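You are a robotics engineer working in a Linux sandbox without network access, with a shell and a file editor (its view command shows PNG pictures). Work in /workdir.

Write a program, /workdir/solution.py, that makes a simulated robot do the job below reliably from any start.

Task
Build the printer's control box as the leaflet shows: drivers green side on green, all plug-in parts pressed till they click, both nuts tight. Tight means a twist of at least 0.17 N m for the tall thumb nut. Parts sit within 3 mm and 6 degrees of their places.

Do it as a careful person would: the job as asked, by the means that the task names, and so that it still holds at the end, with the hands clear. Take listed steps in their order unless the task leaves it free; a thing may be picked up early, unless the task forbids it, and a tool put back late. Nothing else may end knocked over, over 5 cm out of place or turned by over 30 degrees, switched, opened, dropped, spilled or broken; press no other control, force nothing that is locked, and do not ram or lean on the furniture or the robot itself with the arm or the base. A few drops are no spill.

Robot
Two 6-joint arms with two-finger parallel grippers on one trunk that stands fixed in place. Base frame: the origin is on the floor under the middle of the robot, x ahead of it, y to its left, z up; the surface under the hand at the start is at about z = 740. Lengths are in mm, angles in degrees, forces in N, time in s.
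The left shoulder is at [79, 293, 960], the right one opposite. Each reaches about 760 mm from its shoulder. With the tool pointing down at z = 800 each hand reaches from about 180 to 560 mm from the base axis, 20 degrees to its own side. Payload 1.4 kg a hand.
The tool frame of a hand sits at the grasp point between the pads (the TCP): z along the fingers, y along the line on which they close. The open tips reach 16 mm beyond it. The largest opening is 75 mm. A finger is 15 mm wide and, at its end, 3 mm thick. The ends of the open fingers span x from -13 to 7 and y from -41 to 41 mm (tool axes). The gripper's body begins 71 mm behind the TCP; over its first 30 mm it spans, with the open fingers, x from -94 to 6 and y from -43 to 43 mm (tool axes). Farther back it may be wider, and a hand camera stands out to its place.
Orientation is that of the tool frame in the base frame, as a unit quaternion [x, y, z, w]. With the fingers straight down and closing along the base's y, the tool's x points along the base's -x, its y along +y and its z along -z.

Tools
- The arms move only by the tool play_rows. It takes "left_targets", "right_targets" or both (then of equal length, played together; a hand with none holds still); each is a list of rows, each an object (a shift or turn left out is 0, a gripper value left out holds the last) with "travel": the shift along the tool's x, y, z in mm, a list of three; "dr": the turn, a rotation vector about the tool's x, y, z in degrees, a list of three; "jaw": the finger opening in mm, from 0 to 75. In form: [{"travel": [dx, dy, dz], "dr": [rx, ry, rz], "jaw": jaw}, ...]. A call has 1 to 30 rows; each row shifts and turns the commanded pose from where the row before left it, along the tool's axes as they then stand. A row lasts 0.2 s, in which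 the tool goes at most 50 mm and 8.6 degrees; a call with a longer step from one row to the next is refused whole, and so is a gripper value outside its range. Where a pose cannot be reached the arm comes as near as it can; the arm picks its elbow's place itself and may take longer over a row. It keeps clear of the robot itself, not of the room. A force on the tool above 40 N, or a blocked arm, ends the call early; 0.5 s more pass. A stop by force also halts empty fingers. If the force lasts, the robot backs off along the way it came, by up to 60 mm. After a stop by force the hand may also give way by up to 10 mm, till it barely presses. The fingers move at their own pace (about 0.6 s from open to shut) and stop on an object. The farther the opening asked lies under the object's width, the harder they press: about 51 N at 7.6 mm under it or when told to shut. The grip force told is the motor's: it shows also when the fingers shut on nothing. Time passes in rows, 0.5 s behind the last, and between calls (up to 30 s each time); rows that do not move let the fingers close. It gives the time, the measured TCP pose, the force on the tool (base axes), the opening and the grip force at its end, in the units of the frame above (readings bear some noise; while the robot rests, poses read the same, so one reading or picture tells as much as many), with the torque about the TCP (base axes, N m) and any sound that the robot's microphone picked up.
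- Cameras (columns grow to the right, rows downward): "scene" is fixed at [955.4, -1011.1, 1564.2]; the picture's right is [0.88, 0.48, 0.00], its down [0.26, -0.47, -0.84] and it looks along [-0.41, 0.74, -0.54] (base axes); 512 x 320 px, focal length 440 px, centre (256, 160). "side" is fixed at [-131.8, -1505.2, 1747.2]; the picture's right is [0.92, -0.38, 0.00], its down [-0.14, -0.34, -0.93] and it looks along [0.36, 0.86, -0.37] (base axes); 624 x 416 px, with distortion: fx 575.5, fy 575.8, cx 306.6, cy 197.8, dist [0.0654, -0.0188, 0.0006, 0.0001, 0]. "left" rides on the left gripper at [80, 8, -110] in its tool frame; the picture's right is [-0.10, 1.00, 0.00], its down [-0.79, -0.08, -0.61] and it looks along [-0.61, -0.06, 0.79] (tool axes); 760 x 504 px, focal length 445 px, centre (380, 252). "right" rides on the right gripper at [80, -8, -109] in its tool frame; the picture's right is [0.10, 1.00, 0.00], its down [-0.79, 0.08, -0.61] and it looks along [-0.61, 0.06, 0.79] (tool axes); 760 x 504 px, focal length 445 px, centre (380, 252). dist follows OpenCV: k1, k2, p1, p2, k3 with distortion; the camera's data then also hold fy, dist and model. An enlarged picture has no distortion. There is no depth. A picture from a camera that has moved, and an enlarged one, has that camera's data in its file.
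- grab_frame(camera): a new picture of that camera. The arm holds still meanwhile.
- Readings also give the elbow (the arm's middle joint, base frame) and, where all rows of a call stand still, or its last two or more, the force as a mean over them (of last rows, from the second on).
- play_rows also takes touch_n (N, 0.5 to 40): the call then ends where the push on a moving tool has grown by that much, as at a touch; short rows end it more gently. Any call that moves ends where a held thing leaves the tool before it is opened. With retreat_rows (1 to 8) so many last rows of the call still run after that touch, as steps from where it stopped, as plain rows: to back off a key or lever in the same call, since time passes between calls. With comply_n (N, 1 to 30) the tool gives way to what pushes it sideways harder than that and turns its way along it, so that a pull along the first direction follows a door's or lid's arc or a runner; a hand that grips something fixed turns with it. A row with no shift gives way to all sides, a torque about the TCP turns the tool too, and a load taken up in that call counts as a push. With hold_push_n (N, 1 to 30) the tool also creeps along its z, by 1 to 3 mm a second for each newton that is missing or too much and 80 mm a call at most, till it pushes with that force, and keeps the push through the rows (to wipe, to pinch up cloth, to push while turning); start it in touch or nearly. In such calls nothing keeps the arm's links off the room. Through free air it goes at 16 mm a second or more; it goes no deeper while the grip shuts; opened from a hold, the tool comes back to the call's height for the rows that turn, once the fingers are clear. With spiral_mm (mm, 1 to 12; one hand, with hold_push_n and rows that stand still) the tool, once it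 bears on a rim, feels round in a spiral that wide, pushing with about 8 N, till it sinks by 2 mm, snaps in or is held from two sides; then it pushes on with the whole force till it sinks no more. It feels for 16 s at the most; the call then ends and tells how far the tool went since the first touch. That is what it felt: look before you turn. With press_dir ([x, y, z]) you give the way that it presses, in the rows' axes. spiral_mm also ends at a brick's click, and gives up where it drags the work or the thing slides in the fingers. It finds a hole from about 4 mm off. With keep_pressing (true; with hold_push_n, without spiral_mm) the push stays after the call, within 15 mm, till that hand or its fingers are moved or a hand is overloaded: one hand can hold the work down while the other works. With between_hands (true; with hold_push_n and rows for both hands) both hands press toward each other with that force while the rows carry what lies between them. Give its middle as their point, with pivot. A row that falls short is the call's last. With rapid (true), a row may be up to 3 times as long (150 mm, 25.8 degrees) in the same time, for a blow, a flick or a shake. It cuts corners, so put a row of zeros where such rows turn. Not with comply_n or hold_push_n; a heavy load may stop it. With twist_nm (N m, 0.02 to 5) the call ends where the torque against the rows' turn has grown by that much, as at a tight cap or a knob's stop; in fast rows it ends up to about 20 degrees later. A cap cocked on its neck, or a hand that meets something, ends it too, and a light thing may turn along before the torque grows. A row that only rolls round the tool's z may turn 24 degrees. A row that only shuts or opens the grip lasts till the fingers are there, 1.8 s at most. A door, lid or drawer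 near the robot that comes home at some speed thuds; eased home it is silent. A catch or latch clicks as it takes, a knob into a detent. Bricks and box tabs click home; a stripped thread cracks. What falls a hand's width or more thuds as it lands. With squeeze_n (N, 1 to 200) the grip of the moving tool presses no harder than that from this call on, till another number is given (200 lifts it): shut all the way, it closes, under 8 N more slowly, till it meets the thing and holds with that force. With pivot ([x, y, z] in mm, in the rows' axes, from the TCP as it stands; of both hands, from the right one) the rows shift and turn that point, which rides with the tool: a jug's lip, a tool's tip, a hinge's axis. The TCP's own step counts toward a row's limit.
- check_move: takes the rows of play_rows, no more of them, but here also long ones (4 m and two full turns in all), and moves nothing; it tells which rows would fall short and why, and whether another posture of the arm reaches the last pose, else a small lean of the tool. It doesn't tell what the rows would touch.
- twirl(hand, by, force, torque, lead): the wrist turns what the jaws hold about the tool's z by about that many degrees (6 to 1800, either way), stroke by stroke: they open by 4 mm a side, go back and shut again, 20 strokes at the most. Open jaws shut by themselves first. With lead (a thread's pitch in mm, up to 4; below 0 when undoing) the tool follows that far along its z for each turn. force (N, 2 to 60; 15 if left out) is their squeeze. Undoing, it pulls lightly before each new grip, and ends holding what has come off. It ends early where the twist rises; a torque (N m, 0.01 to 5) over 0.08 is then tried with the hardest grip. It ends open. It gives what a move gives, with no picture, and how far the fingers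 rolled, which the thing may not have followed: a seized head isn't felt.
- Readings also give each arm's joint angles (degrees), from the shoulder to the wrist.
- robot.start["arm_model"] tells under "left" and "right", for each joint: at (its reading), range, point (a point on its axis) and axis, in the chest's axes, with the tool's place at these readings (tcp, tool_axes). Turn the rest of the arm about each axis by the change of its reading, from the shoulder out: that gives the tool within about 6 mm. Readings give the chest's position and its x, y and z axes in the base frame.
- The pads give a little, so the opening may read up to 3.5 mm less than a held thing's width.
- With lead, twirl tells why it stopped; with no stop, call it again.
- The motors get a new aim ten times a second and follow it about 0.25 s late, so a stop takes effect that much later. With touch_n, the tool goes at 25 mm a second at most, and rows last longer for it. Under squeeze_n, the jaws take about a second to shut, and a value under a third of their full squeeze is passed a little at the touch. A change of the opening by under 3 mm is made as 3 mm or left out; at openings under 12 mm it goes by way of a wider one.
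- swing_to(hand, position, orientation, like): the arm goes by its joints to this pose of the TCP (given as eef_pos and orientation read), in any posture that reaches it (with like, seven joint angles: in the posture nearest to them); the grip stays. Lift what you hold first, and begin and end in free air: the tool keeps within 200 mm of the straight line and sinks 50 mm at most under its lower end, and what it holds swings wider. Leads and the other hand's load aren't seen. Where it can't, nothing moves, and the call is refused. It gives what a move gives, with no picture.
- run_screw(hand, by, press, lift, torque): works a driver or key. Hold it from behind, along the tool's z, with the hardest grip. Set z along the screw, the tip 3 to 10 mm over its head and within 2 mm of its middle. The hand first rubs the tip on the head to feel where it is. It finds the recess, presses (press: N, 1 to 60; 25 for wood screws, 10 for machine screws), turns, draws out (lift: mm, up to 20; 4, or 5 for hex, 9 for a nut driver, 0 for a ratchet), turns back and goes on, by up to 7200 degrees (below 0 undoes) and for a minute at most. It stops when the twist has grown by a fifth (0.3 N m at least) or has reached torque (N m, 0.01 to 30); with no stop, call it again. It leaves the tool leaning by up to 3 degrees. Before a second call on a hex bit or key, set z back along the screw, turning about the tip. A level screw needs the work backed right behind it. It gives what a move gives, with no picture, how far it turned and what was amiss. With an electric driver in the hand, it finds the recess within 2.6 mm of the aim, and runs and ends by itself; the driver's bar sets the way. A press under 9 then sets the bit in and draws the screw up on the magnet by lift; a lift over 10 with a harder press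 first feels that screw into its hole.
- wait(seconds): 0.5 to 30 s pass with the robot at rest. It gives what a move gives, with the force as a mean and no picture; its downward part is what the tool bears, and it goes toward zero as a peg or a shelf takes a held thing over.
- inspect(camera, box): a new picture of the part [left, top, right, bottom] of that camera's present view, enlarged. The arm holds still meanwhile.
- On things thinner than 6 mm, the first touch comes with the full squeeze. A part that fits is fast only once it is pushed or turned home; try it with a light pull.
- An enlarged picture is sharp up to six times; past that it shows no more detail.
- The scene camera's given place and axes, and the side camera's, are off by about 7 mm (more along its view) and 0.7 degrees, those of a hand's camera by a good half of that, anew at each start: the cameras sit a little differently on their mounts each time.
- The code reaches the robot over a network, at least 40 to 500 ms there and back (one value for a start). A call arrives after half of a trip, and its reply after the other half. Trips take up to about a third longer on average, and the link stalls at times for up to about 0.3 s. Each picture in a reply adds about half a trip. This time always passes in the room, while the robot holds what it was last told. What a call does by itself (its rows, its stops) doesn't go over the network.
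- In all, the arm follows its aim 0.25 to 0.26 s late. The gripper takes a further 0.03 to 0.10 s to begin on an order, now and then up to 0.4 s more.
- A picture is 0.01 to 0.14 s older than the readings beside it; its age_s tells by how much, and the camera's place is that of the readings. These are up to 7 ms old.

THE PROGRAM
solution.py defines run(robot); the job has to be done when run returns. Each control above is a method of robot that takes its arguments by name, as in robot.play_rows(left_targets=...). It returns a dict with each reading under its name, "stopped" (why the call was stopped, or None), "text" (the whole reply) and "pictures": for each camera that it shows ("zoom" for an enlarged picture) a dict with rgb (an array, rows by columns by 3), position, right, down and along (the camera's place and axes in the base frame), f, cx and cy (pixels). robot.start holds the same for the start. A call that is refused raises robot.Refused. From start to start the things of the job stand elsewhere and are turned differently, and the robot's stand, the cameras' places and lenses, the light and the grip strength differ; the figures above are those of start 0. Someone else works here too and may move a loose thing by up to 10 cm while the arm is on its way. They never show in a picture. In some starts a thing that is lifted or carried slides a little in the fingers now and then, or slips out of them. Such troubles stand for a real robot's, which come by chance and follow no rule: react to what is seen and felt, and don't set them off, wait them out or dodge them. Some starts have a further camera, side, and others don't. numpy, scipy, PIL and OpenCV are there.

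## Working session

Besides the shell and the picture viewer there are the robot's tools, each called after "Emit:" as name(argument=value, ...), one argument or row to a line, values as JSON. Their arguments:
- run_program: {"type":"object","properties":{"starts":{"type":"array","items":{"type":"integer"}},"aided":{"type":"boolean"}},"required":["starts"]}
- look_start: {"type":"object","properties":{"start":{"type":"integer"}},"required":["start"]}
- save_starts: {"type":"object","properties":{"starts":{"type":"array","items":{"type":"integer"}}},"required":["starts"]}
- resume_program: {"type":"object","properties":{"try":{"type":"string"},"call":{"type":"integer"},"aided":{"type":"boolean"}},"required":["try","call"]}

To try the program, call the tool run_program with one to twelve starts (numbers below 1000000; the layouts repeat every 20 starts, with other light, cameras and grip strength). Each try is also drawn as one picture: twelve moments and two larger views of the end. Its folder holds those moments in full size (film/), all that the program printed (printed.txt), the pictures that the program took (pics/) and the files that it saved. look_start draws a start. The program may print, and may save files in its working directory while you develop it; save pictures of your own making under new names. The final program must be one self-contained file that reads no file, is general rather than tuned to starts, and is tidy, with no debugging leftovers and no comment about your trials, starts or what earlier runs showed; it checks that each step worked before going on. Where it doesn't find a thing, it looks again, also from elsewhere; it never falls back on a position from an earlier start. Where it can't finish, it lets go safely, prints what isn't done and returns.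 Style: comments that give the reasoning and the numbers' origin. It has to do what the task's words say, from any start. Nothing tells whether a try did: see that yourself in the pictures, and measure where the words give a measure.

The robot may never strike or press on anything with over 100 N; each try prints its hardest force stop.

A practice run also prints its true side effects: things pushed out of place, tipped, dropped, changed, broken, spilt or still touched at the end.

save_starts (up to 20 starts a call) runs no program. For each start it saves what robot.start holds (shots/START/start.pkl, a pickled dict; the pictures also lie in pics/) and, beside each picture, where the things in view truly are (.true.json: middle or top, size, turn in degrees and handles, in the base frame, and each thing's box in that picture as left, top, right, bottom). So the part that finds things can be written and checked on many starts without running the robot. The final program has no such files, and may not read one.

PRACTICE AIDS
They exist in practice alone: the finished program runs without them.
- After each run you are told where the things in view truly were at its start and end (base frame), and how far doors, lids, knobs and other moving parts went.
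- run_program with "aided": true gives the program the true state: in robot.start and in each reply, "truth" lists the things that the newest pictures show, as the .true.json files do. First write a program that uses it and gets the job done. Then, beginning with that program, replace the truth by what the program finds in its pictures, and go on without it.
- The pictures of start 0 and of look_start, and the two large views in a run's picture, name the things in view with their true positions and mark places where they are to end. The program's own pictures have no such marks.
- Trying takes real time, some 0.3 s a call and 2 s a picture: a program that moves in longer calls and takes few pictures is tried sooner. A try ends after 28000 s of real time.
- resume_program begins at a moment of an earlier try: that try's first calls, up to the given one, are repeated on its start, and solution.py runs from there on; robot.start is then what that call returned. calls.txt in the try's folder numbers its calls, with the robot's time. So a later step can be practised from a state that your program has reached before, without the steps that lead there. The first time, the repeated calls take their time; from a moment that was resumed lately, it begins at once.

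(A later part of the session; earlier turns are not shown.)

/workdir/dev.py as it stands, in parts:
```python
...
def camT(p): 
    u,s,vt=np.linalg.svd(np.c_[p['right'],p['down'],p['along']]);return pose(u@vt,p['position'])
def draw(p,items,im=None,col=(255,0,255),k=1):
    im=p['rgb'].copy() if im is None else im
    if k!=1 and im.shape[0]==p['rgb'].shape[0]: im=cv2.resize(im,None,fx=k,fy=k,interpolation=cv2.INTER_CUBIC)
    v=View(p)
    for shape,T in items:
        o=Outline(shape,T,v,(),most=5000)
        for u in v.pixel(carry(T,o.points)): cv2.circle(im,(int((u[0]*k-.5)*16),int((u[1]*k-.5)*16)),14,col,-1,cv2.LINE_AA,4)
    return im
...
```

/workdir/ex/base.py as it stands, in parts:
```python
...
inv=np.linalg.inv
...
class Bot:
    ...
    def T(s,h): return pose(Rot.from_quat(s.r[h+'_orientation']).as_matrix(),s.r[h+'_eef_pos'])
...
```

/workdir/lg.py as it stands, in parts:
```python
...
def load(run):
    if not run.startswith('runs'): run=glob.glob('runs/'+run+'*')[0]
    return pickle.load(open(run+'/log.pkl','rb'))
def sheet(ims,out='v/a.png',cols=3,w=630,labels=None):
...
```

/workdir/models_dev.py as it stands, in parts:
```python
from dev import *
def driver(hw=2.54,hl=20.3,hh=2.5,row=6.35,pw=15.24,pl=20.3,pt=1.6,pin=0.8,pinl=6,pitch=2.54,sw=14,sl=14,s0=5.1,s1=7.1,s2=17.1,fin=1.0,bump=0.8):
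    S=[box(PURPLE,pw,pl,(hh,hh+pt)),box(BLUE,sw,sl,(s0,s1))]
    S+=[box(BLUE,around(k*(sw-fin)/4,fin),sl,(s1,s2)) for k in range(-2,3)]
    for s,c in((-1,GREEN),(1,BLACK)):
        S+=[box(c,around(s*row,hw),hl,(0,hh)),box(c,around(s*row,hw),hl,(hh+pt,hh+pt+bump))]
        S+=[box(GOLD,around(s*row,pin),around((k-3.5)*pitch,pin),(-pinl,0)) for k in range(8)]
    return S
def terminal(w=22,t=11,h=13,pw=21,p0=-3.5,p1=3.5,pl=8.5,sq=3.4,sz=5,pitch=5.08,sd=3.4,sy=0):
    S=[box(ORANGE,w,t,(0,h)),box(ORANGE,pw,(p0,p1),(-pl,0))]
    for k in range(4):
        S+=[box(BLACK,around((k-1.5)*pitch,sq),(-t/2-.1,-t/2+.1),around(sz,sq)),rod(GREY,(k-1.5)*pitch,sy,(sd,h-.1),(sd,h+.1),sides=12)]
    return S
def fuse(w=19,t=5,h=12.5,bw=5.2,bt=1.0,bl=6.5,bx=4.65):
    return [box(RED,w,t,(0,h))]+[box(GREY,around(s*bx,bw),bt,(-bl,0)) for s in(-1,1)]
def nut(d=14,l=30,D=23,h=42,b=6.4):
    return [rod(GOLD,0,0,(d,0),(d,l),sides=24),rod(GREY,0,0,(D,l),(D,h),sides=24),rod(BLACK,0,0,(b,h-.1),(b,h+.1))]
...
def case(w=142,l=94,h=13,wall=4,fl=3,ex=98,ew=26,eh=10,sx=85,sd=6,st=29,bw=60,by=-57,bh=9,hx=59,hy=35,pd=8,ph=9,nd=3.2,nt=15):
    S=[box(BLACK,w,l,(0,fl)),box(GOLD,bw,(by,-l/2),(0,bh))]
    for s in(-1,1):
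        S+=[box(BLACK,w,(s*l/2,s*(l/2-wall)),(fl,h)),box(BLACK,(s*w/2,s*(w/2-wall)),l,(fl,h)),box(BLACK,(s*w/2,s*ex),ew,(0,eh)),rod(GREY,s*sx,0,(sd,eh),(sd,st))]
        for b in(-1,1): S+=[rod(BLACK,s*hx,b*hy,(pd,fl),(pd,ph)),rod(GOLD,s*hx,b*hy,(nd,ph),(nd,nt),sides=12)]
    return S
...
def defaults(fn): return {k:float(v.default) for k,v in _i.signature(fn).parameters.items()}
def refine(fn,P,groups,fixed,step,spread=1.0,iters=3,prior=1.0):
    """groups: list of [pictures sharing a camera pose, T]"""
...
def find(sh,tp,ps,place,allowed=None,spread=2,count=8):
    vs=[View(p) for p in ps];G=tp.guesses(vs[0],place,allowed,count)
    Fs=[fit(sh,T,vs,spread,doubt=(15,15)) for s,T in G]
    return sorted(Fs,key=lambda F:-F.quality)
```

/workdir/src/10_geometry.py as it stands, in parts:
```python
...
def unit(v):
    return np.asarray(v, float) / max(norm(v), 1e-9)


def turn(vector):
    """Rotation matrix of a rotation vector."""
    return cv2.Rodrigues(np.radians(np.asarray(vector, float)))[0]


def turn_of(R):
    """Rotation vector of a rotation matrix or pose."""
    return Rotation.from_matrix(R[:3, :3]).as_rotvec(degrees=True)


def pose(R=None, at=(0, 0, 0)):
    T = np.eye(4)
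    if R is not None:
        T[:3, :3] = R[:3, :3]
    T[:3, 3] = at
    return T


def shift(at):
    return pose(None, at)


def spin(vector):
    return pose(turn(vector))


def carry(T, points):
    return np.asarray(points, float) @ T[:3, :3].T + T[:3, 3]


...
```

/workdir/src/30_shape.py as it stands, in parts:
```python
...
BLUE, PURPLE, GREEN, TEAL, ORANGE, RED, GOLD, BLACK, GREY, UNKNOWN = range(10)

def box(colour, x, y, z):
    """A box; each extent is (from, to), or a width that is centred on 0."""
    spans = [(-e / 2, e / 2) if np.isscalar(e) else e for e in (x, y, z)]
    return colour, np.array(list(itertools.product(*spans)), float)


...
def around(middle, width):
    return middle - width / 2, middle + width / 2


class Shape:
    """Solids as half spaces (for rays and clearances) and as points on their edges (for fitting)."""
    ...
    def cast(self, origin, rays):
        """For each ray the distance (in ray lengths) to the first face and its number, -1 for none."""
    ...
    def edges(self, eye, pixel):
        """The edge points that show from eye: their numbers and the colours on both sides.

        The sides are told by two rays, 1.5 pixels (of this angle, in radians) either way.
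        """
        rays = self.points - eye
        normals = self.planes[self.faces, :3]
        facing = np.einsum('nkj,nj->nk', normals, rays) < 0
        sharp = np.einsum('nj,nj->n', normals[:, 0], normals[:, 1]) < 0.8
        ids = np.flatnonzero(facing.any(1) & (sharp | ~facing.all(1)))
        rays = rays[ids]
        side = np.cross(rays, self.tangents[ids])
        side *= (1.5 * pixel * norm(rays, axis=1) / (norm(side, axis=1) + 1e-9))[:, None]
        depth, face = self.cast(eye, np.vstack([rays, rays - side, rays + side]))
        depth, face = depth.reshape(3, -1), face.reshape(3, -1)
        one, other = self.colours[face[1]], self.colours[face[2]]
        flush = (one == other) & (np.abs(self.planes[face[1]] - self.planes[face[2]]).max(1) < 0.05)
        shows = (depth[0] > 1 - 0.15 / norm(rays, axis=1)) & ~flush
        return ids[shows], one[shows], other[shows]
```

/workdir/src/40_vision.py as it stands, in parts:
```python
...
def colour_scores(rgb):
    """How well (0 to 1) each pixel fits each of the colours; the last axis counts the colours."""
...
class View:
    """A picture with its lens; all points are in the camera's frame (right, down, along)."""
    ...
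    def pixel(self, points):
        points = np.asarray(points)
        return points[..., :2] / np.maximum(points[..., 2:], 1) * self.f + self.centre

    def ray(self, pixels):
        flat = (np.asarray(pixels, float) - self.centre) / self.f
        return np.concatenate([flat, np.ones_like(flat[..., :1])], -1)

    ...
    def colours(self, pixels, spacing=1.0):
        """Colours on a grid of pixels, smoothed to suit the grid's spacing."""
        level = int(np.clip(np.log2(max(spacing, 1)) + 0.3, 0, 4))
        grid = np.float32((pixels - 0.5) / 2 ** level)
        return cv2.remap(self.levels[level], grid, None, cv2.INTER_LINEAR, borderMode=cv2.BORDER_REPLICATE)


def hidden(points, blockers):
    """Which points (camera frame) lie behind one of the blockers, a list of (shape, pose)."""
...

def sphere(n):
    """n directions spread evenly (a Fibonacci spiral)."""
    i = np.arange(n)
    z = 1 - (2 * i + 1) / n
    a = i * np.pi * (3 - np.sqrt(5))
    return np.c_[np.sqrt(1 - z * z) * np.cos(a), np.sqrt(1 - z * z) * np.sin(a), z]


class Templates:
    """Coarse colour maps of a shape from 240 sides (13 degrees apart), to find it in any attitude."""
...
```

View /workdir/v/a.png

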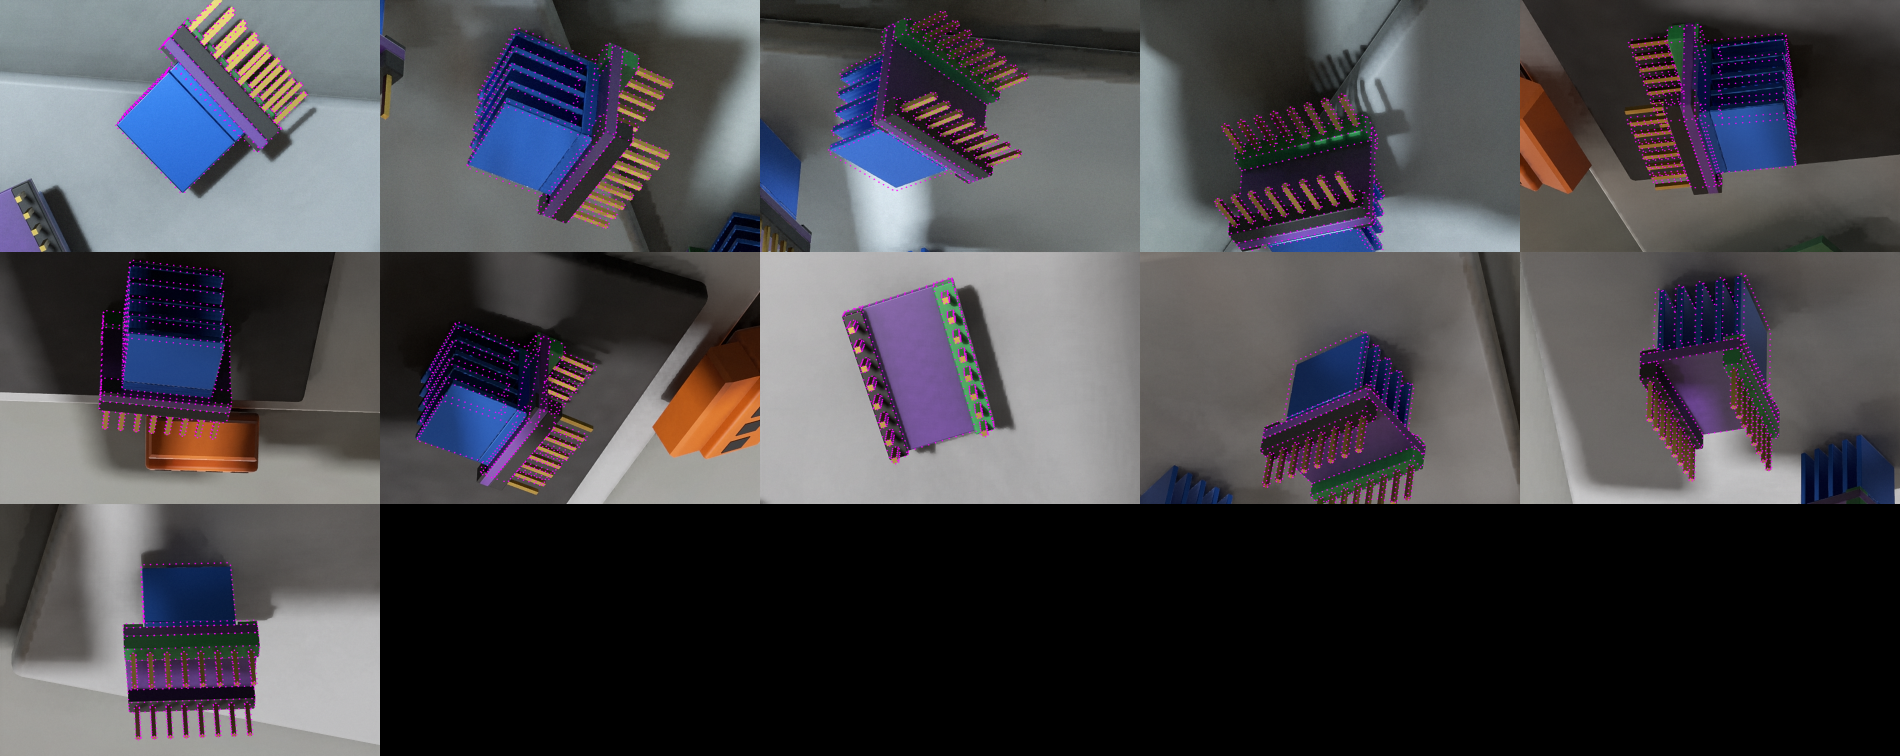

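```bash
cd /workdir; python3 - <<'E'
from models_dev import *
groups=pickle.load(open('v/drv.pkl','rb'))
P=refine(driver,defaults(driver),[g for i,g in enumerate(groups) if i not in(4,6)],['pitch'],0.7,1.0,4)
P=refine(driver,P,[g for i,g in enumerate(groups) if i not in(4,6)],['pitch'],0.7,0.4,2)
ims=[draw(groups[i][0][0],[(Shape(driver(**P),.7),groups[i][1])]) for i in (0,1,9)]
for fn,tag,col,dist,fixed in((terminal,'term',ORANGE,165,['w']),(fuse,'fuse',RED,165,['w']),(nut,'nut',GOLD,175,['h'])):
  sh=Shape(fn(),1.0);tp=Templates(sh);groups=[]
  for run in('005_start3','005_start19'):
    L=load(run)
    for i,p in enumerate(L):
      if p['tag'].startswith(tag) and p['f']>500:
        v=View(p);s=colour_scores(v.levels[2])[...,col]
        if s.sum()<600: continue
        c=np.array(np.nonzero(s>.5)).mean(1)[::-1]*4
        Fs=find(sh,tp,[p],unit(v.ray(c))*dist)
        print(tag,run,i,np.round([F.quality for F in Fs[:4]],2),Fs[0].T[:3,3])
        groups.append([[p],Fs[0].T]);ims.append(draw(p,[(sh,Fs[0].T)]))
  pickle.dump(groups,open(f'v/{tag}.pkl','wb'))
sheet(ims,cols=5,w=380,labels=range(99))
E
```

```text
quality [0.54 0.61 0.45 0.42 0.56 0.4  0.47 0.39 0.53]
hw=2.73, hl=20.27, hh=2.46, row=6.36, pw=15.48, pl=20.33, pt=1.61, pin=0.72, pinl=6.04, sw=12.91, sl=13.86, s0=4.18, s1=6.44, s2=16.88, fin=1.00, bump=0.56
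quality [0.54 0.61 0.46 0.43 0.56 0.4  0.46 0.39 0.53]
hw=2.72, hl=20.29, hh=2.44, row=6.35, pw=15.45, pl=20.35, pt=1.64, pin=0.73, pinl=6.06, sw=12.95, sl=13.87, s0=4.18, s1=6.14, s2=16.89, fin=1.02, bump=0.56
term 005_start3 33 [0.33 0.29 0.21 0.19] [  3.71 -41.15 163.23]
term 005_start3 35 [0.36 0.31 0.31 0.3 ] [  3.99 -26.63 159.53]
term 005_start3 37 [0.34 0.28 0.23 0.21] [  7.45 -43.04 160.7 ]
term 005_start19 31 [0.45 0.42 0.31 0.31] [ -5.68 -56.26 152.55]
term 005_start19 33 [0.31 0.28 0.21 0.17] [ -1.86 -52.86 169.91]
term 005_start19 35 [0.67 0.56 0.51 0.46] [-10.06 -63.49 165.02]
term 005_start19 37 [0.33 0.18 0.17 0.17] [-16.96 -47.35 175.1 ]
fuse 005_start3 27 [0.53 0.48 0.48 0.47] [  9.39 -50.76 169.14]
fuse 005_start3 31 [0.35 0.35 0.33 0.27] [  9.17 -37.52 163.89]
fuse 005_start19 25 [0.61 0.55 0.49 0.46] [-12.86 -54.21 154.03]
fuse 005_start19 27 [0.43 0.32 0.31 0.21] [-11.02 -60.77 172.18]
fuse 005_start19 29 [0.32 0.28 0.24 0.22] [-24.28 -56.41 156.08]
nut 005_start3 49 [0.37 0.37 0.37 0.24] [-11.8  -27.04 176.46]
nut 005_start3 51 [0.31 0.31 0.28 0.25] [-28.55 -42.   154.45]
nut 005_start3 53 [0.3 0.3 0.3 0.2] [-17.78 -23.62 191.41]
nut 005_start3 55 [0.42 0.42 0.41 0.41] [ 21.17 -31.63 186.38]
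nut 005_start19 54 [0.3 0.3 0.3 0.3] [-17.51 -51.14 171.46]
nut 005_start19 56 [0.36 0.35 0.35 0.35] [ -7.41 -34.06 198.47]
nut 005_start19 58 [0.31 0.31 0.31 0.31] [ 15.28 -42.95 198.03]
```

View /workdir/v/a.png

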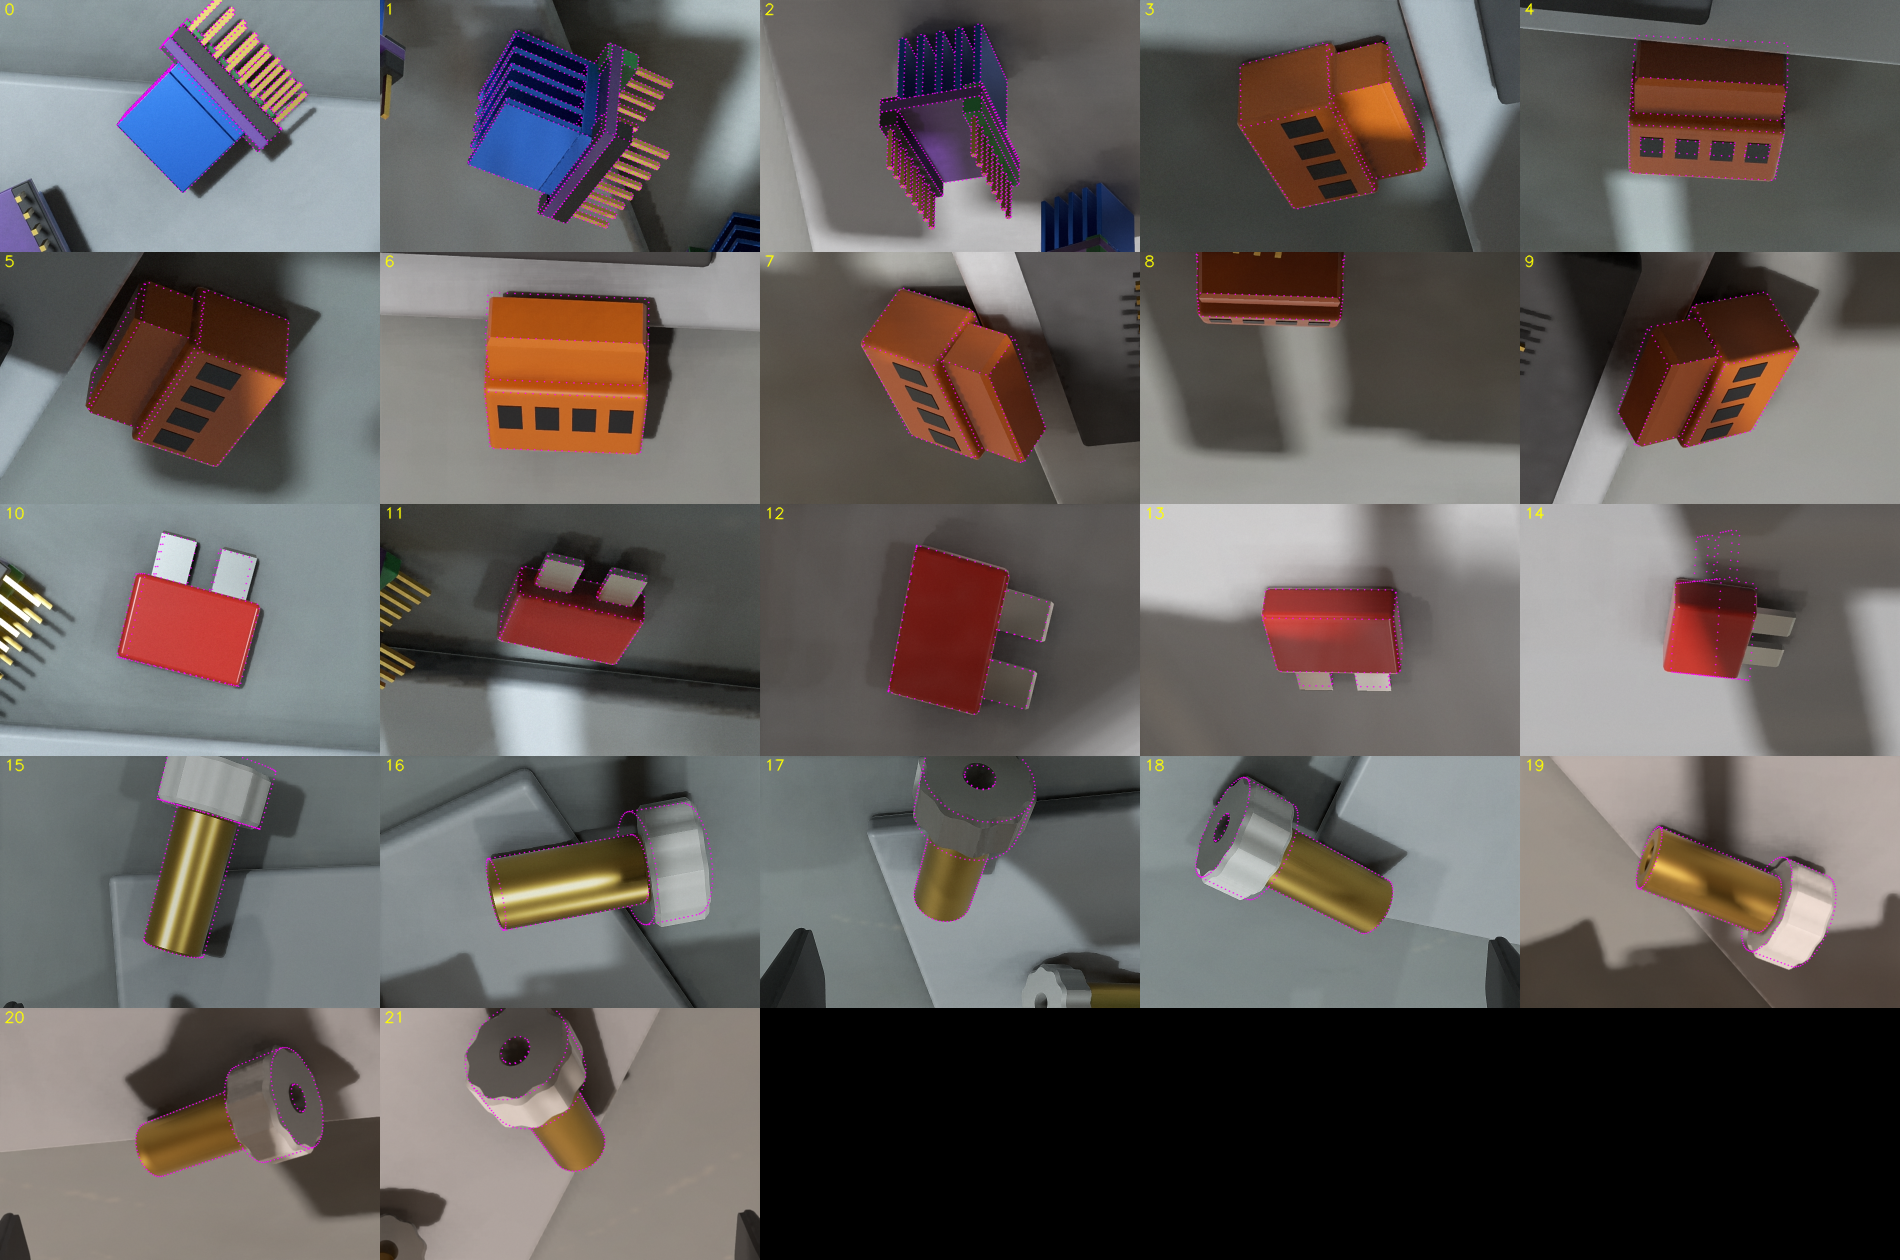

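```bash
cd /workdir; python3 - <<'E'
s=open('src/40_vision.py').read()
s=s.replace('''def sphere(n):''','''def agreement(shape, T, view, blockers=(), cells=56):
    """Share of the shape's coloured area that has its colour in the picture, less colour that spills over."""
    pixels = view.pixel(carry(T, shape.corners))
    low, high = np.maximum(pixels.min(0) - 8, 1), np.minimum(pixels.max(0) + 8, view.size - 1)
    if (high - low).min() < 4:
        return 0.0
    grid = np.stack(np.meshgrid(*np.linspace(low, high, cells).T), -1)
    scores = colour_scores(view.colours(grid, (high - low).min() / cells / 2)).reshape(-1, 10)
    rays = view.ray(grid).reshape(-1, 3)
    depth, face = shape.cast(inv(T)[:3, 3], rays @ T[:3, :3])
    colour = shape.colours[face]
    free = ~hidden(rays * np.minimum(depth, carry(T, shape.middle)[2])[:, None], blockers)
    inside, outside = free & (face >= 0), free & (face < 0)
    main = np.bincount(colour[inside], minlength=10)[:BLACK].argmax()
    right = scores[inside, colour[inside]].sum() - 0.5 * scores[outside, main].sum()
    return max(right, 0) / max(inside.sum(), 1)


def sphere(n):''')
open('src/40_vision.py','w').write(s)
s=open('src/30_shape.py').read()
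s=s.replace('''def box(colour, x, y, z):
    """A box; each extent is (from, to), or a width that is centred on 0."""
    spans = [(-e / 2, e / 2) if np.isscalar(e) else e for e in (x, y, z)]
    return colour, np.array(list(itertools.product(*spans)), float)
''','''def box(colour, x, y, z, bevel=0):
    """A box; each extent is (from, to), or a width that is centred on 0. A bevel stands for round edges."""
    spans = [(-e / 2, e / 2) if np.isscalar(e) else e for e in (x, y, z)]
    corners = np.array(list(itertools.product(*spans)), float)
    if bevel:
        inward = bevel * np.sign(corners.mean(0) - corners)
        corners = np.vstack([corners + inward * (1 - axis) for axis in (X, Y, Z)])
    return colour, corners
''').replace("normals[:, 1]) < 0.8","normals[:, 1]) < 0.6")
open('src/30_shape.py','w').write(s)
s=open('models_dev.py').read()
s=s.replace("return sorted(Fs,key=lambda F:-F.quality)","""for F in Fs: F.agree=agreement(sh,F.T,vs[0])
    return sorted(Fs,key=lambda F:-(F.quality+2*F.agree))""")
s=s.replace("sq=3.4,sz=5,pitch=5.08,sd=3.4,sy=0):\n    S=[box(ORANGE,w,t,(0,h)),box(ORANGE,pw,(p0,p1),(-pl,0))]","sq=3.2,sv=4,sz=5.5,pitch=5.08,sd=3.4,sy=0,bv=.4,ch=1.2,cw=.6):\n    S=[box(ORANGE,w,t,(0,h),bv),(ORANGE,np.vstack([box(0,pw,(p0,p1),(ch-pl,0))[1],box(0,pw-2*cw,(p0+cw,p1-cw),(-pl,0))[1][::2]]))]").replace("around(sz,sq)","around(sz,sv)")
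s=s.replace("bx=4.65):\n    return [box(RED,w,t,(0,h))]","bx=4.65,bv=.3):\n    return [box(RED,w,t,(0,h),bv)]")
s=s.replace("hw=2.54,hl=20.3,hh=2.5,row=6.35,pw=15.24,pl=20.3,pt=1.6,pin=0.8,pinl=6,pitch=2.54,sw=14,sl=14,s0=5.1,s1=7.1,s2=17.1,fin=1.0,bump=0.8","hw=2.75,hl=20.3,hh=2.46,row=6.35,pw=15.45,pl=20.3,pt=1.62,pin=0.73,pinl=6.05,pitch=2.54,sw=12.95,sl=13.87,s0=4.1,s1=6.1,s2=16.9,fin=1.0,bump=0.56")
open('models_dev.py','w').write(s)
E
python3 - <<'E'
from models_dev import *
ims=[]
for fn,tag,col,dist,fixed in((terminal,'term',ORANGE,165,['pitch']),(fuse,'fuse',RED,165,['w']),(nut,'nut',GOLD,175,['h'])):
  P=defaults(fn);sh=Shape(fn(),.7);tp=Templates(sh);groups=[]
  for run in('005_start3','005_start19'):
    L=load(run)
    for i,p in enumerate(L):
      if p['tag'].startswith(tag) and p['f']>500:
        v=View(p);s=colour_scores(v.levels[2])[...,col]
        if s.sum()<600 or (tag,run,i) in (('term','005_start19',35),): continue
        c=np.array(np.nonzero(s>.5)).mean(1)[::-1]*4
        Fs=find(sh,tp,[p],unit(v.ray(c))*dist,count=14)
        print(tag,run,i,np.round([[F.quality,F.agree] for F in Fs[:3]],2).ravel(),Fs[0].T[:3,3])
        groups.append([[p],Fs[0].T])
  P=refine(fn,P,groups,fixed,.7,1.2,4);P=refine(fn,P,groups,fixed,.7,.5,2)
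  ims+=[draw(g[0][0],[(Shape(fn(**P),.7),g[1])]) for g in groups]
  pickle.dump(groups,open(f'v/{tag}.pkl','wb'))
sheet(ims,cols=5,w=380,labels=range(99))
E
```

```text
term 005_start3 33 [0.36 0.93 0.41 0.88 0.22 0.87] [  3.68 -40.55 161.24]
term 005_start3 35 [0.38 0.88 0.31 0.92 0.36 0.89] [  3.99 -26.33 160.27]
term 005_start3 37 [0.32 0.86 0.33 0.82 0.2  0.81] [  7.3  -42.16 157.39]
term 005_start19 31 [0.45 0.89 0.34 0.93 0.43 0.89] [ -5.65 -55.82 152.32]
term 005_start19 33 [0.39 0.94 0.42 0.9  0.41 0.9 ] [ -1.92 -51.84 166.88]
term 005_start19 37 [0.45 0.95 0.51 0.91 0.5  0.91] [-16.43 -46.57 172.28]
quality [0.5  0.44 0.32 0.57 0.57 0.62]
w=21.83, t=11.18, h=14.00, pw=20.37, p0=-3.59, p1=3.49, pl=7.58, sq=3.42, sv=5.21, sz=5.50, sd=3.40?, sy=0.00?, bv=0.60, ch=1.02?, cw=0.51
quality [0.52 0.46 0.32 0.58 0.58 0.65]
w=21.81, t=11.14, h=14.06, pw=20.36, p0=-3.55, p1=3.57, pl=7.56, sq=3.44, sv=5.21, sz=5.53, sd=3.40?, sy=0.00?, bv=0.66, ch=1.00?, cw=0.54
fuse 005_start3 27 [0.68 0.97 0.68 0.97 0.63 0.97] [  9.51 -50.5  168.17]
fuse 005_start3 31 [0.38 0.91 0.42 0.88 0.42 0.88] [  6.4  -34.31 182.41]
fuse 005_start19 25 [0.6  0.99 0.59 0.99 0.57 0.99] [-12.83 -54.18 153.92]
fuse 005_start19 27 [0.58 0.86 0.58 0.86 0.35 0.83] [-10.98 -60.31 171.75]
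fuse 005_start19 29 [0.33 0.95 0.45 0.88 0.27 0.93] [-35.55 -58.74 182.15]
quality [0.8  0.38 0.69 0.63 0.33]
t=4.78?, h=12.50, bw=5.50, bt=0.08?, bl=6.57, bx=4.71, bv=0.35
quality [0.82 0.39 0.71 0.64 0.32]
t=4.94, h=12.36, bw=5.46, bt=0.02?, bl=6.58, bx=4.68, bv=0.41
nut 005_start3 49 [0.39 0.89 0.36 0.89 0.35 0.89] [-12.18 -27.14 176.35]
nut 005_start3 51 [0.31 0.91 0.31 0.91 0.31 0.91] [-28.54 -41.99 154.4 ]
nut 005_start3 53 [0.32 0.96 0.31 0.95 0.3  0.95] [-17.77 -23.62 191.37]
nut 005_start3 55 [0.43 0.97 0.42 0.97 0.42 0.97] [ 21.18 -31.65 186.41]
nut 005_start19 54 [0.3  0.96 0.3  0.96 0.3  0.96] [-17.44 -51.42 172.77]
nut 005_start19 56 [0.37 0.97 0.36 0.97 0.36 0.97] [ -7.42 -34.08 198.55]
nut 005_start19 58 [0.32 0.97 0.32 0.97 0.32 0.97] [ 15.32 -43.06 198.67]
quality [0.44 0.46 0.37 0.52 0.36 0.41 0.39]
d=13.93, l=30.96, D=22.64, b=6.88
quality [0.46 0.52 0.37 0.51 0.4  0.44 0.39]
d=13.67, l=30.93, D=22.31, b=6.84
```

View /workdir/v/a.png

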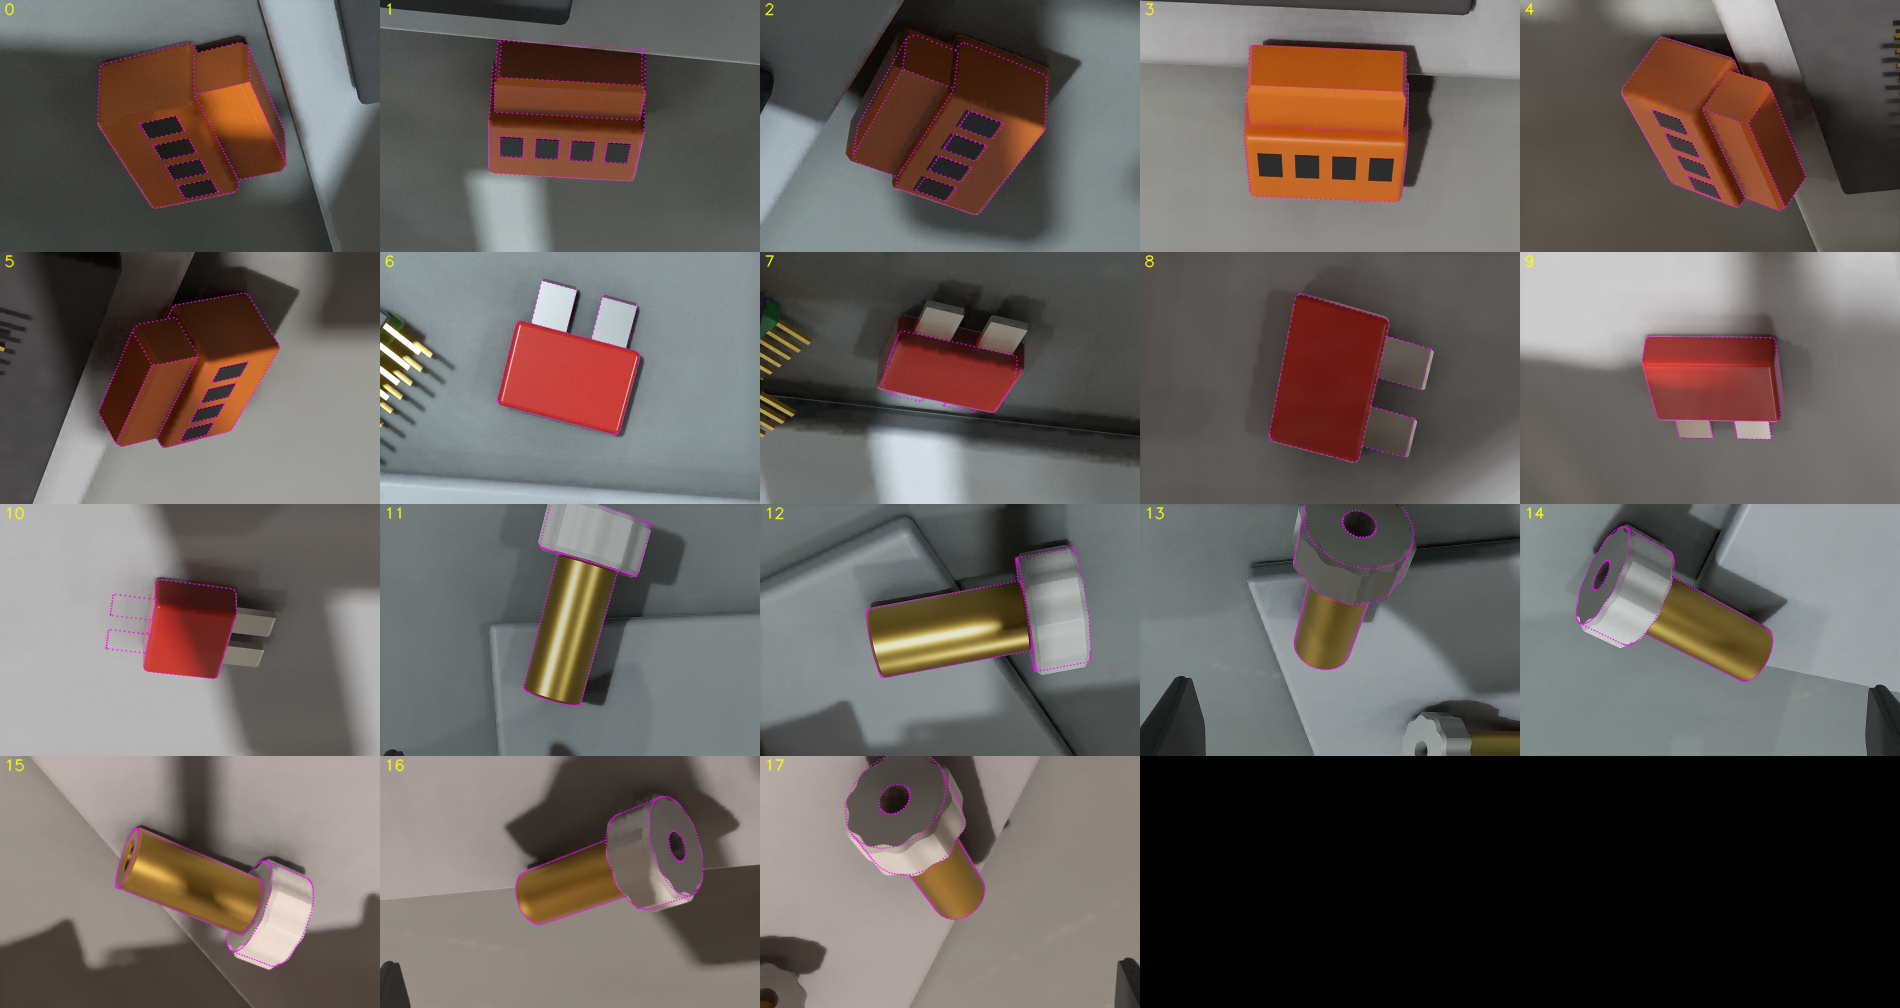

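```bash
cd /workdir; python3 - <<'E'
s=open('models_dev.py').read()
s=s.replace("w=22,t=11,h=13,pw=21,p0=-3.5,p1=3.5,pl=8.5,sq=3.2,sv=4,sz=5.5,pitch=5.08,sd=3.4,sy=0,bv=.4,ch=1.2,cw=.6","w=21.8,t=11.1,h=14.05,pw=20.35,p0=-3.55,p1=3.55,pl=7.55,sq=3.44,sv=5.2,sz=5.53,pitch=5.08,sd=3.4,sy=0,bv=.65,ch=1.0,cw=.53")
s=s.replace("w=19,t=5,h=12.5,bw=5.2,bt=1.0,bl=6.5,bx=4.65,bv=.3","w=19,t=5,h=12.4,bw=5.3,bt=.7,bl=6.55,bx=4.68,bv=.4")
s=s.replace("d=14,l=30,D=23,h=42,b=6.4","d=13.9,l=31,D=22.6,h=42,b=6.9")
open('models_dev.py','w').write(s)
E
python3 - <<'E'
from models_dev import *
ims=[]
for fn,tag,name,step in((card,'card','controller card',1.5),(case,'case','controller case',2),(hood,'hood','fan hood',2)):
  P=defaults(fn);sh=Shape(fn(),step);tp=Templates(sh,48);groups=[]
  for run in('005_start3','005_start19'):
    L=load(run)
    for i,p in enumerate(L):
      if p['tag']==tag and p['f']<500:
        tr=[t for t in p['truth'] if t['name']==name][0];C=inv(camT(p))
        place=carry(C,tr['centre']);up=C[:3,2]
        Fs=find(sh,tp,[p],place,lambda R:R[:,:,2]@up>.95,spread=6,count=5)
        print(tag,run,i,np.round([[F.quality,F.agree] for F in Fs[:3]],2).ravel(),carry(camT(p)@Fs[0].T,sh.middle)-tr['centre'],turn_of(camT(p)@Fs[0].T@spin(-Z*tr['yaw'])))
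        groups.append([L[i:i+5],Fs[0].T]);ims.append(draw(p,[(sh,Fs[0].T)]))
  pickle.dump(groups,open(f'v/{tag}.pkl','wb'))
sheet(ims,cols=4,w=480,labels=range(99))
E
```

```text
card 005_start3 0 [0.48 0.88 0.18 0.65 0.18 0.65] [-1.94  5.24 11.73] [-0.4  -5.46 -0.5 ]
card 005_start3 5 [0.52 0.81 0.48 0.79 0.22 0.62] [ 5.71 13.36  6.14] [-0.86 -4.65 -0.11]
card 005_start19 0 [0.52 0.9  0.52 0.9  0.16 0.66] [ -1.24 -13.16  -4.95] [-1.75  3.06  1.63]
card 005_start19 5 [0.48 0.73 0.31 0.6  0.27 0.6 ] [ -9.32 -17.2   -3.05] [-3.37  3.1   2.63]
case 005_start3 38 [0.35 0.65 0.15 0.68 0.26 0.62] [  7.86 -14.46   8.28] [-1.26 -6.54 -1.88]
case 005_start3 43 [0.15 0.87 0.12 0.87 0.12 0.85] [22.26 74.37 27.04] [   8.9   -10.84 -107.79]
case 005_start19 38 [0.11 0.9  0.09 0.87 0.11 0.85] [59.27 40.6  18.66] [12.23 -4.76 53.53]
case 005_start19 43 [0.12 0.6  0.11 0.6  0.09 0.57] [ 30.94   7.15 -25.39] [ 28.03   8.87 -50.84]
case 005_start19 48 [0.1  0.84 0.15 0.82 0.09 0.8 ] [15.58 51.52 15.1 ] [13.67 -9.91 98.09]
hood 005_start3 56 [0.55 0.85 0.55 0.85 0.55 0.85] [ 8.62  7.8  -4.9 ] [ -5.6   -1.82 177.59]
hood 005_start3 61 [0.54 0.74 0.54 0.74 0.53 0.74] [8.42 7.52 8.36] [ 2.76 -3.47 -1.9 ]
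hood 005_start3 66 [0.57 0.85 0.57 0.85 0.57 0.85] [ 4.43 12.04  2.65] [ -4.84  -6.29 177.71]
hood 005_start19 59 [0.41 0.73 0.41 0.73 0.41 0.73] [  5.25   9.03 -12.77] [ 0.68 -2.32  2.14]
hood 005_start19 64 [0.34 0.72 0.34 0.72 0.34 0.71] [ 4.03 14.6   0.07] [1.35 0.24 1.51]
hood 005_start19 69 [0.37 0.67 0.37 0.67 0.37 0.67] [12.34  7.33 -1.26] [   1.54    1.89 -177.55]
```

View /workdir/v/a.png

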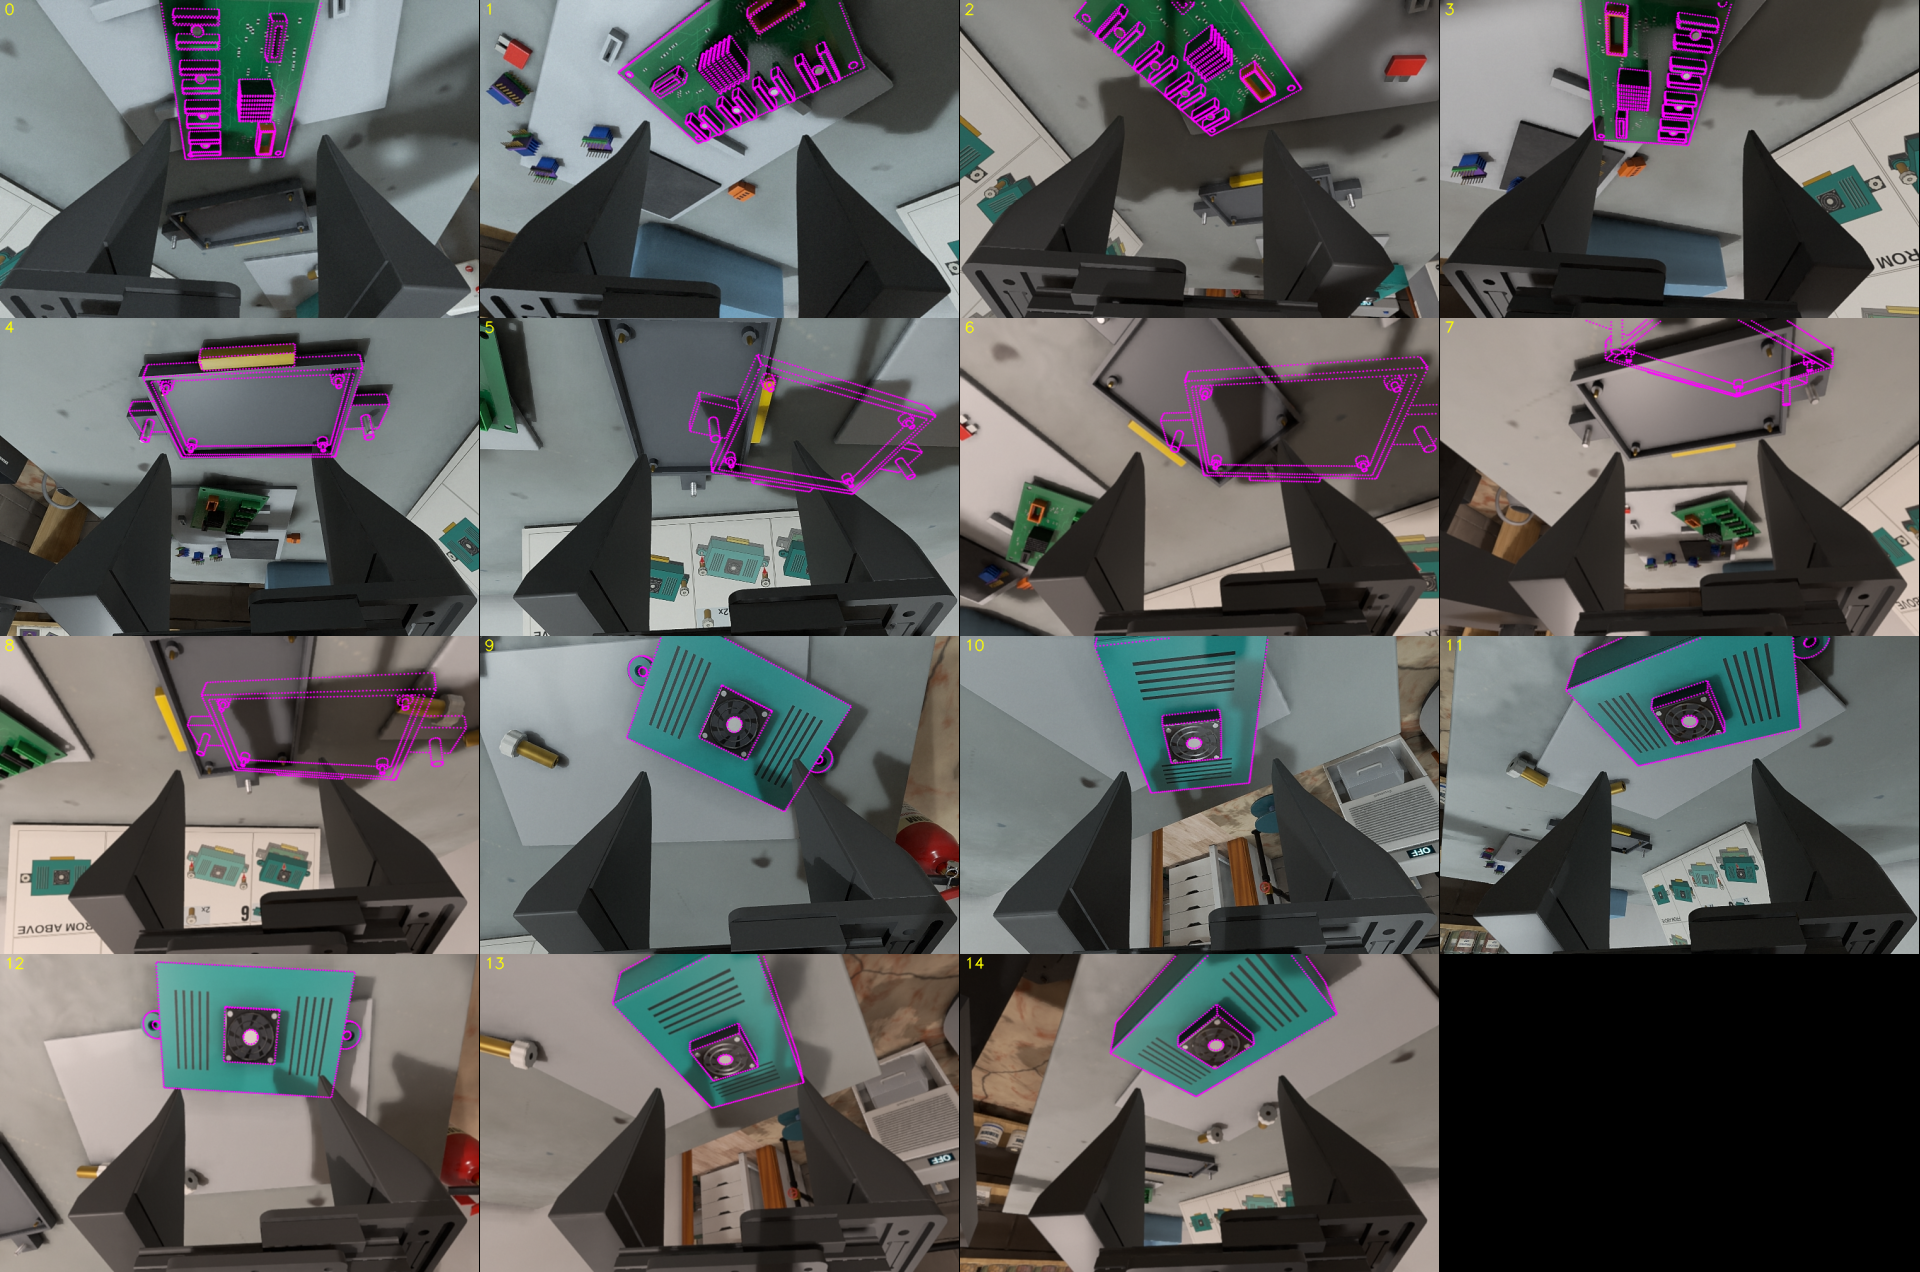

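```bash
cd /workdir; python3 - <<'E'
from models_dev import *
rng=np.random.default_rng(0);ims=[]
groups=pickle.load(open('v/case.pkl','rb'));sh=Shape(case(),2)
for g in groups:
    p=g[0][0];tr=[t for t in p['truth'] if t['name']=='controller case'][0];v=View(p)
    T0=inv(camT(p))@pose(turn(Z*tr['yaw']),tr['centre'])@shift([0,4.5,-14.5])
    Fs=[fit(sh,T0@shift(rng.normal(size=3)*9)@spin(rng.normal(size=3)*3),[v],6) for k in range(12)]
    F=max(Fs,key=lambda F:F.quality);g[1]=F.T;print(np.round(sorted([F.quality for F in Fs]),2))
for fn,tag,step,fixed,G in((case,'case',1.5,['hx'],groups),(card,'card',1.0,['w','l'],None),(hood,'hood',1.5,['sx','e0'],None)):
    G=G or pickle.load(open(f'v/{tag}.pkl','rb'))
    for g in G: g[0]=g[0][1:]
    P=refine(fn,defaults(fn),G,fixed,step,2,4,prior=2);P=refine(fn,P,G,fixed,step,.6,2)
    pickle.dump((G,P),open(f'v/{tag}2.pkl','wb'));sh=Shape(fn(**P),step)
    for gi,k in {'case':[(0,0),(0,2),(3,2)],'card':[(1,2),(2,0),(0,2)],'hood':[(0,0),(3,0),(4,0)]}[tag]: ims.append(draw(G[gi][0][k],[(sh,G[gi][1])]))
sheet(ims,cols=3,w=620,labels=range(99))
E
```

```text
[0.15 0.15 0.16 0.17 0.18 0.18 0.22 0.23 0.23 0.24 0.24 0.26]
[0.13 0.13 0.13 0.14 0.25 0.28 0.31 0.32 0.33 0.35 0.36 0.38]
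[0.1  0.26 0.28 0.3  0.3  0.32 0.32 0.33 0.33 0.35 0.35 0.4 ]
[0.07 0.08 0.1  0.12 0.19 0.19 0.21 0.23 0.24 0.24 0.27 0.28]
[0.23 0.28 0.29 0.33 0.34 0.34 0.35 0.35 0.36 0.38 0.38 0.38]
quality [0.29 0.33 0.33 0.28 0.33]
w=143.82?, l=96.30, h=14.09, wall=3.30, fl=5.21, ex=101.29?, ew=23.91?, eh=10.05, sx=85.82, sd=4.55, st=30.08?, bw=61.63?, by=-60.96, bh=8.31?, hy=35.68, pd=7.19, ph=11.92?, nd=2.64?, nt=18.53?
quality [0.29 0.34 0.34 0.29 0.36]
w=144.04?, l=96.22, h=14.40, wall=3.22, fl=5.40, ex=101.51?, ew=23.48, eh=10.20, sx=85.87, sd=4.53, st=30.52?, bw=61.66?, by=-61.09, bh=8.52?, hy=35.61, pd=6.86, ph=12.11?, nd=2.53?, nt=18.70?
quality [0.54 0.58 0.53 0.62]
t=1.59?, px=28.05, row=6.35, sy=22.07, sw=4.19, sl=22.06, sh=8.29, mw=2.21, ml=20.16, hw=20.15, hl=19.47, hy=-12.21, hh=15.79, fin=1.17, tx=-38.15, ty=-21.98, tw=24.34, tl=11.29, th=8.40, tmw=22.22, tml=9.20, fx=38.05, fy=-18.94, fw=21.36, fl=5.73, fh=8.40, fmw=16.73?, fml=1.32, cd=6.04, ch=5.14, hx=59.04, hyy=35.05, hd=4.50
quality [0.56 0.59 0.57 0.63]
t=0.19?, px=28.06, row=6.36, sy=22.11, sw=4.16, sl=22.09, sh=8.37, mw=2.51, ml=20.59, hw=20.10, hl=19.45, hy=-12.20, hh=15.79, fin=1.11, tx=-38.14, ty=-21.93, tw=24.29, tl=11.21, th=8.43, tmw=22.24, tml=9.21, fx=38.07, fy=-18.91, fw=21.37, fl=5.72, fh=8.35, fmw=16.85?, fml=1.39, cd=6.14, ch=5.10, hx=59.03, hyy=35.04, hd=4.50
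quality [0.61 0.52 0.61 0.49 0.38 0.37]
w=142.32?, l=94.78, h=32.96?, fw=38.83, fh=44.67?, fx=0.04, fy=0.02, ed=21.98, e1=5.93?, hd=7.02, hub=11.52
quality [0.63 0.55 0.62 0.52 0.4  0.39]
w=142.24?, l=94.70, h=32.99?, fw=38.81, fh=44.74?, fx=0.04, fy=0.06, ed=21.91, e1=5.92?, hd=7.06, hub=11.54
```

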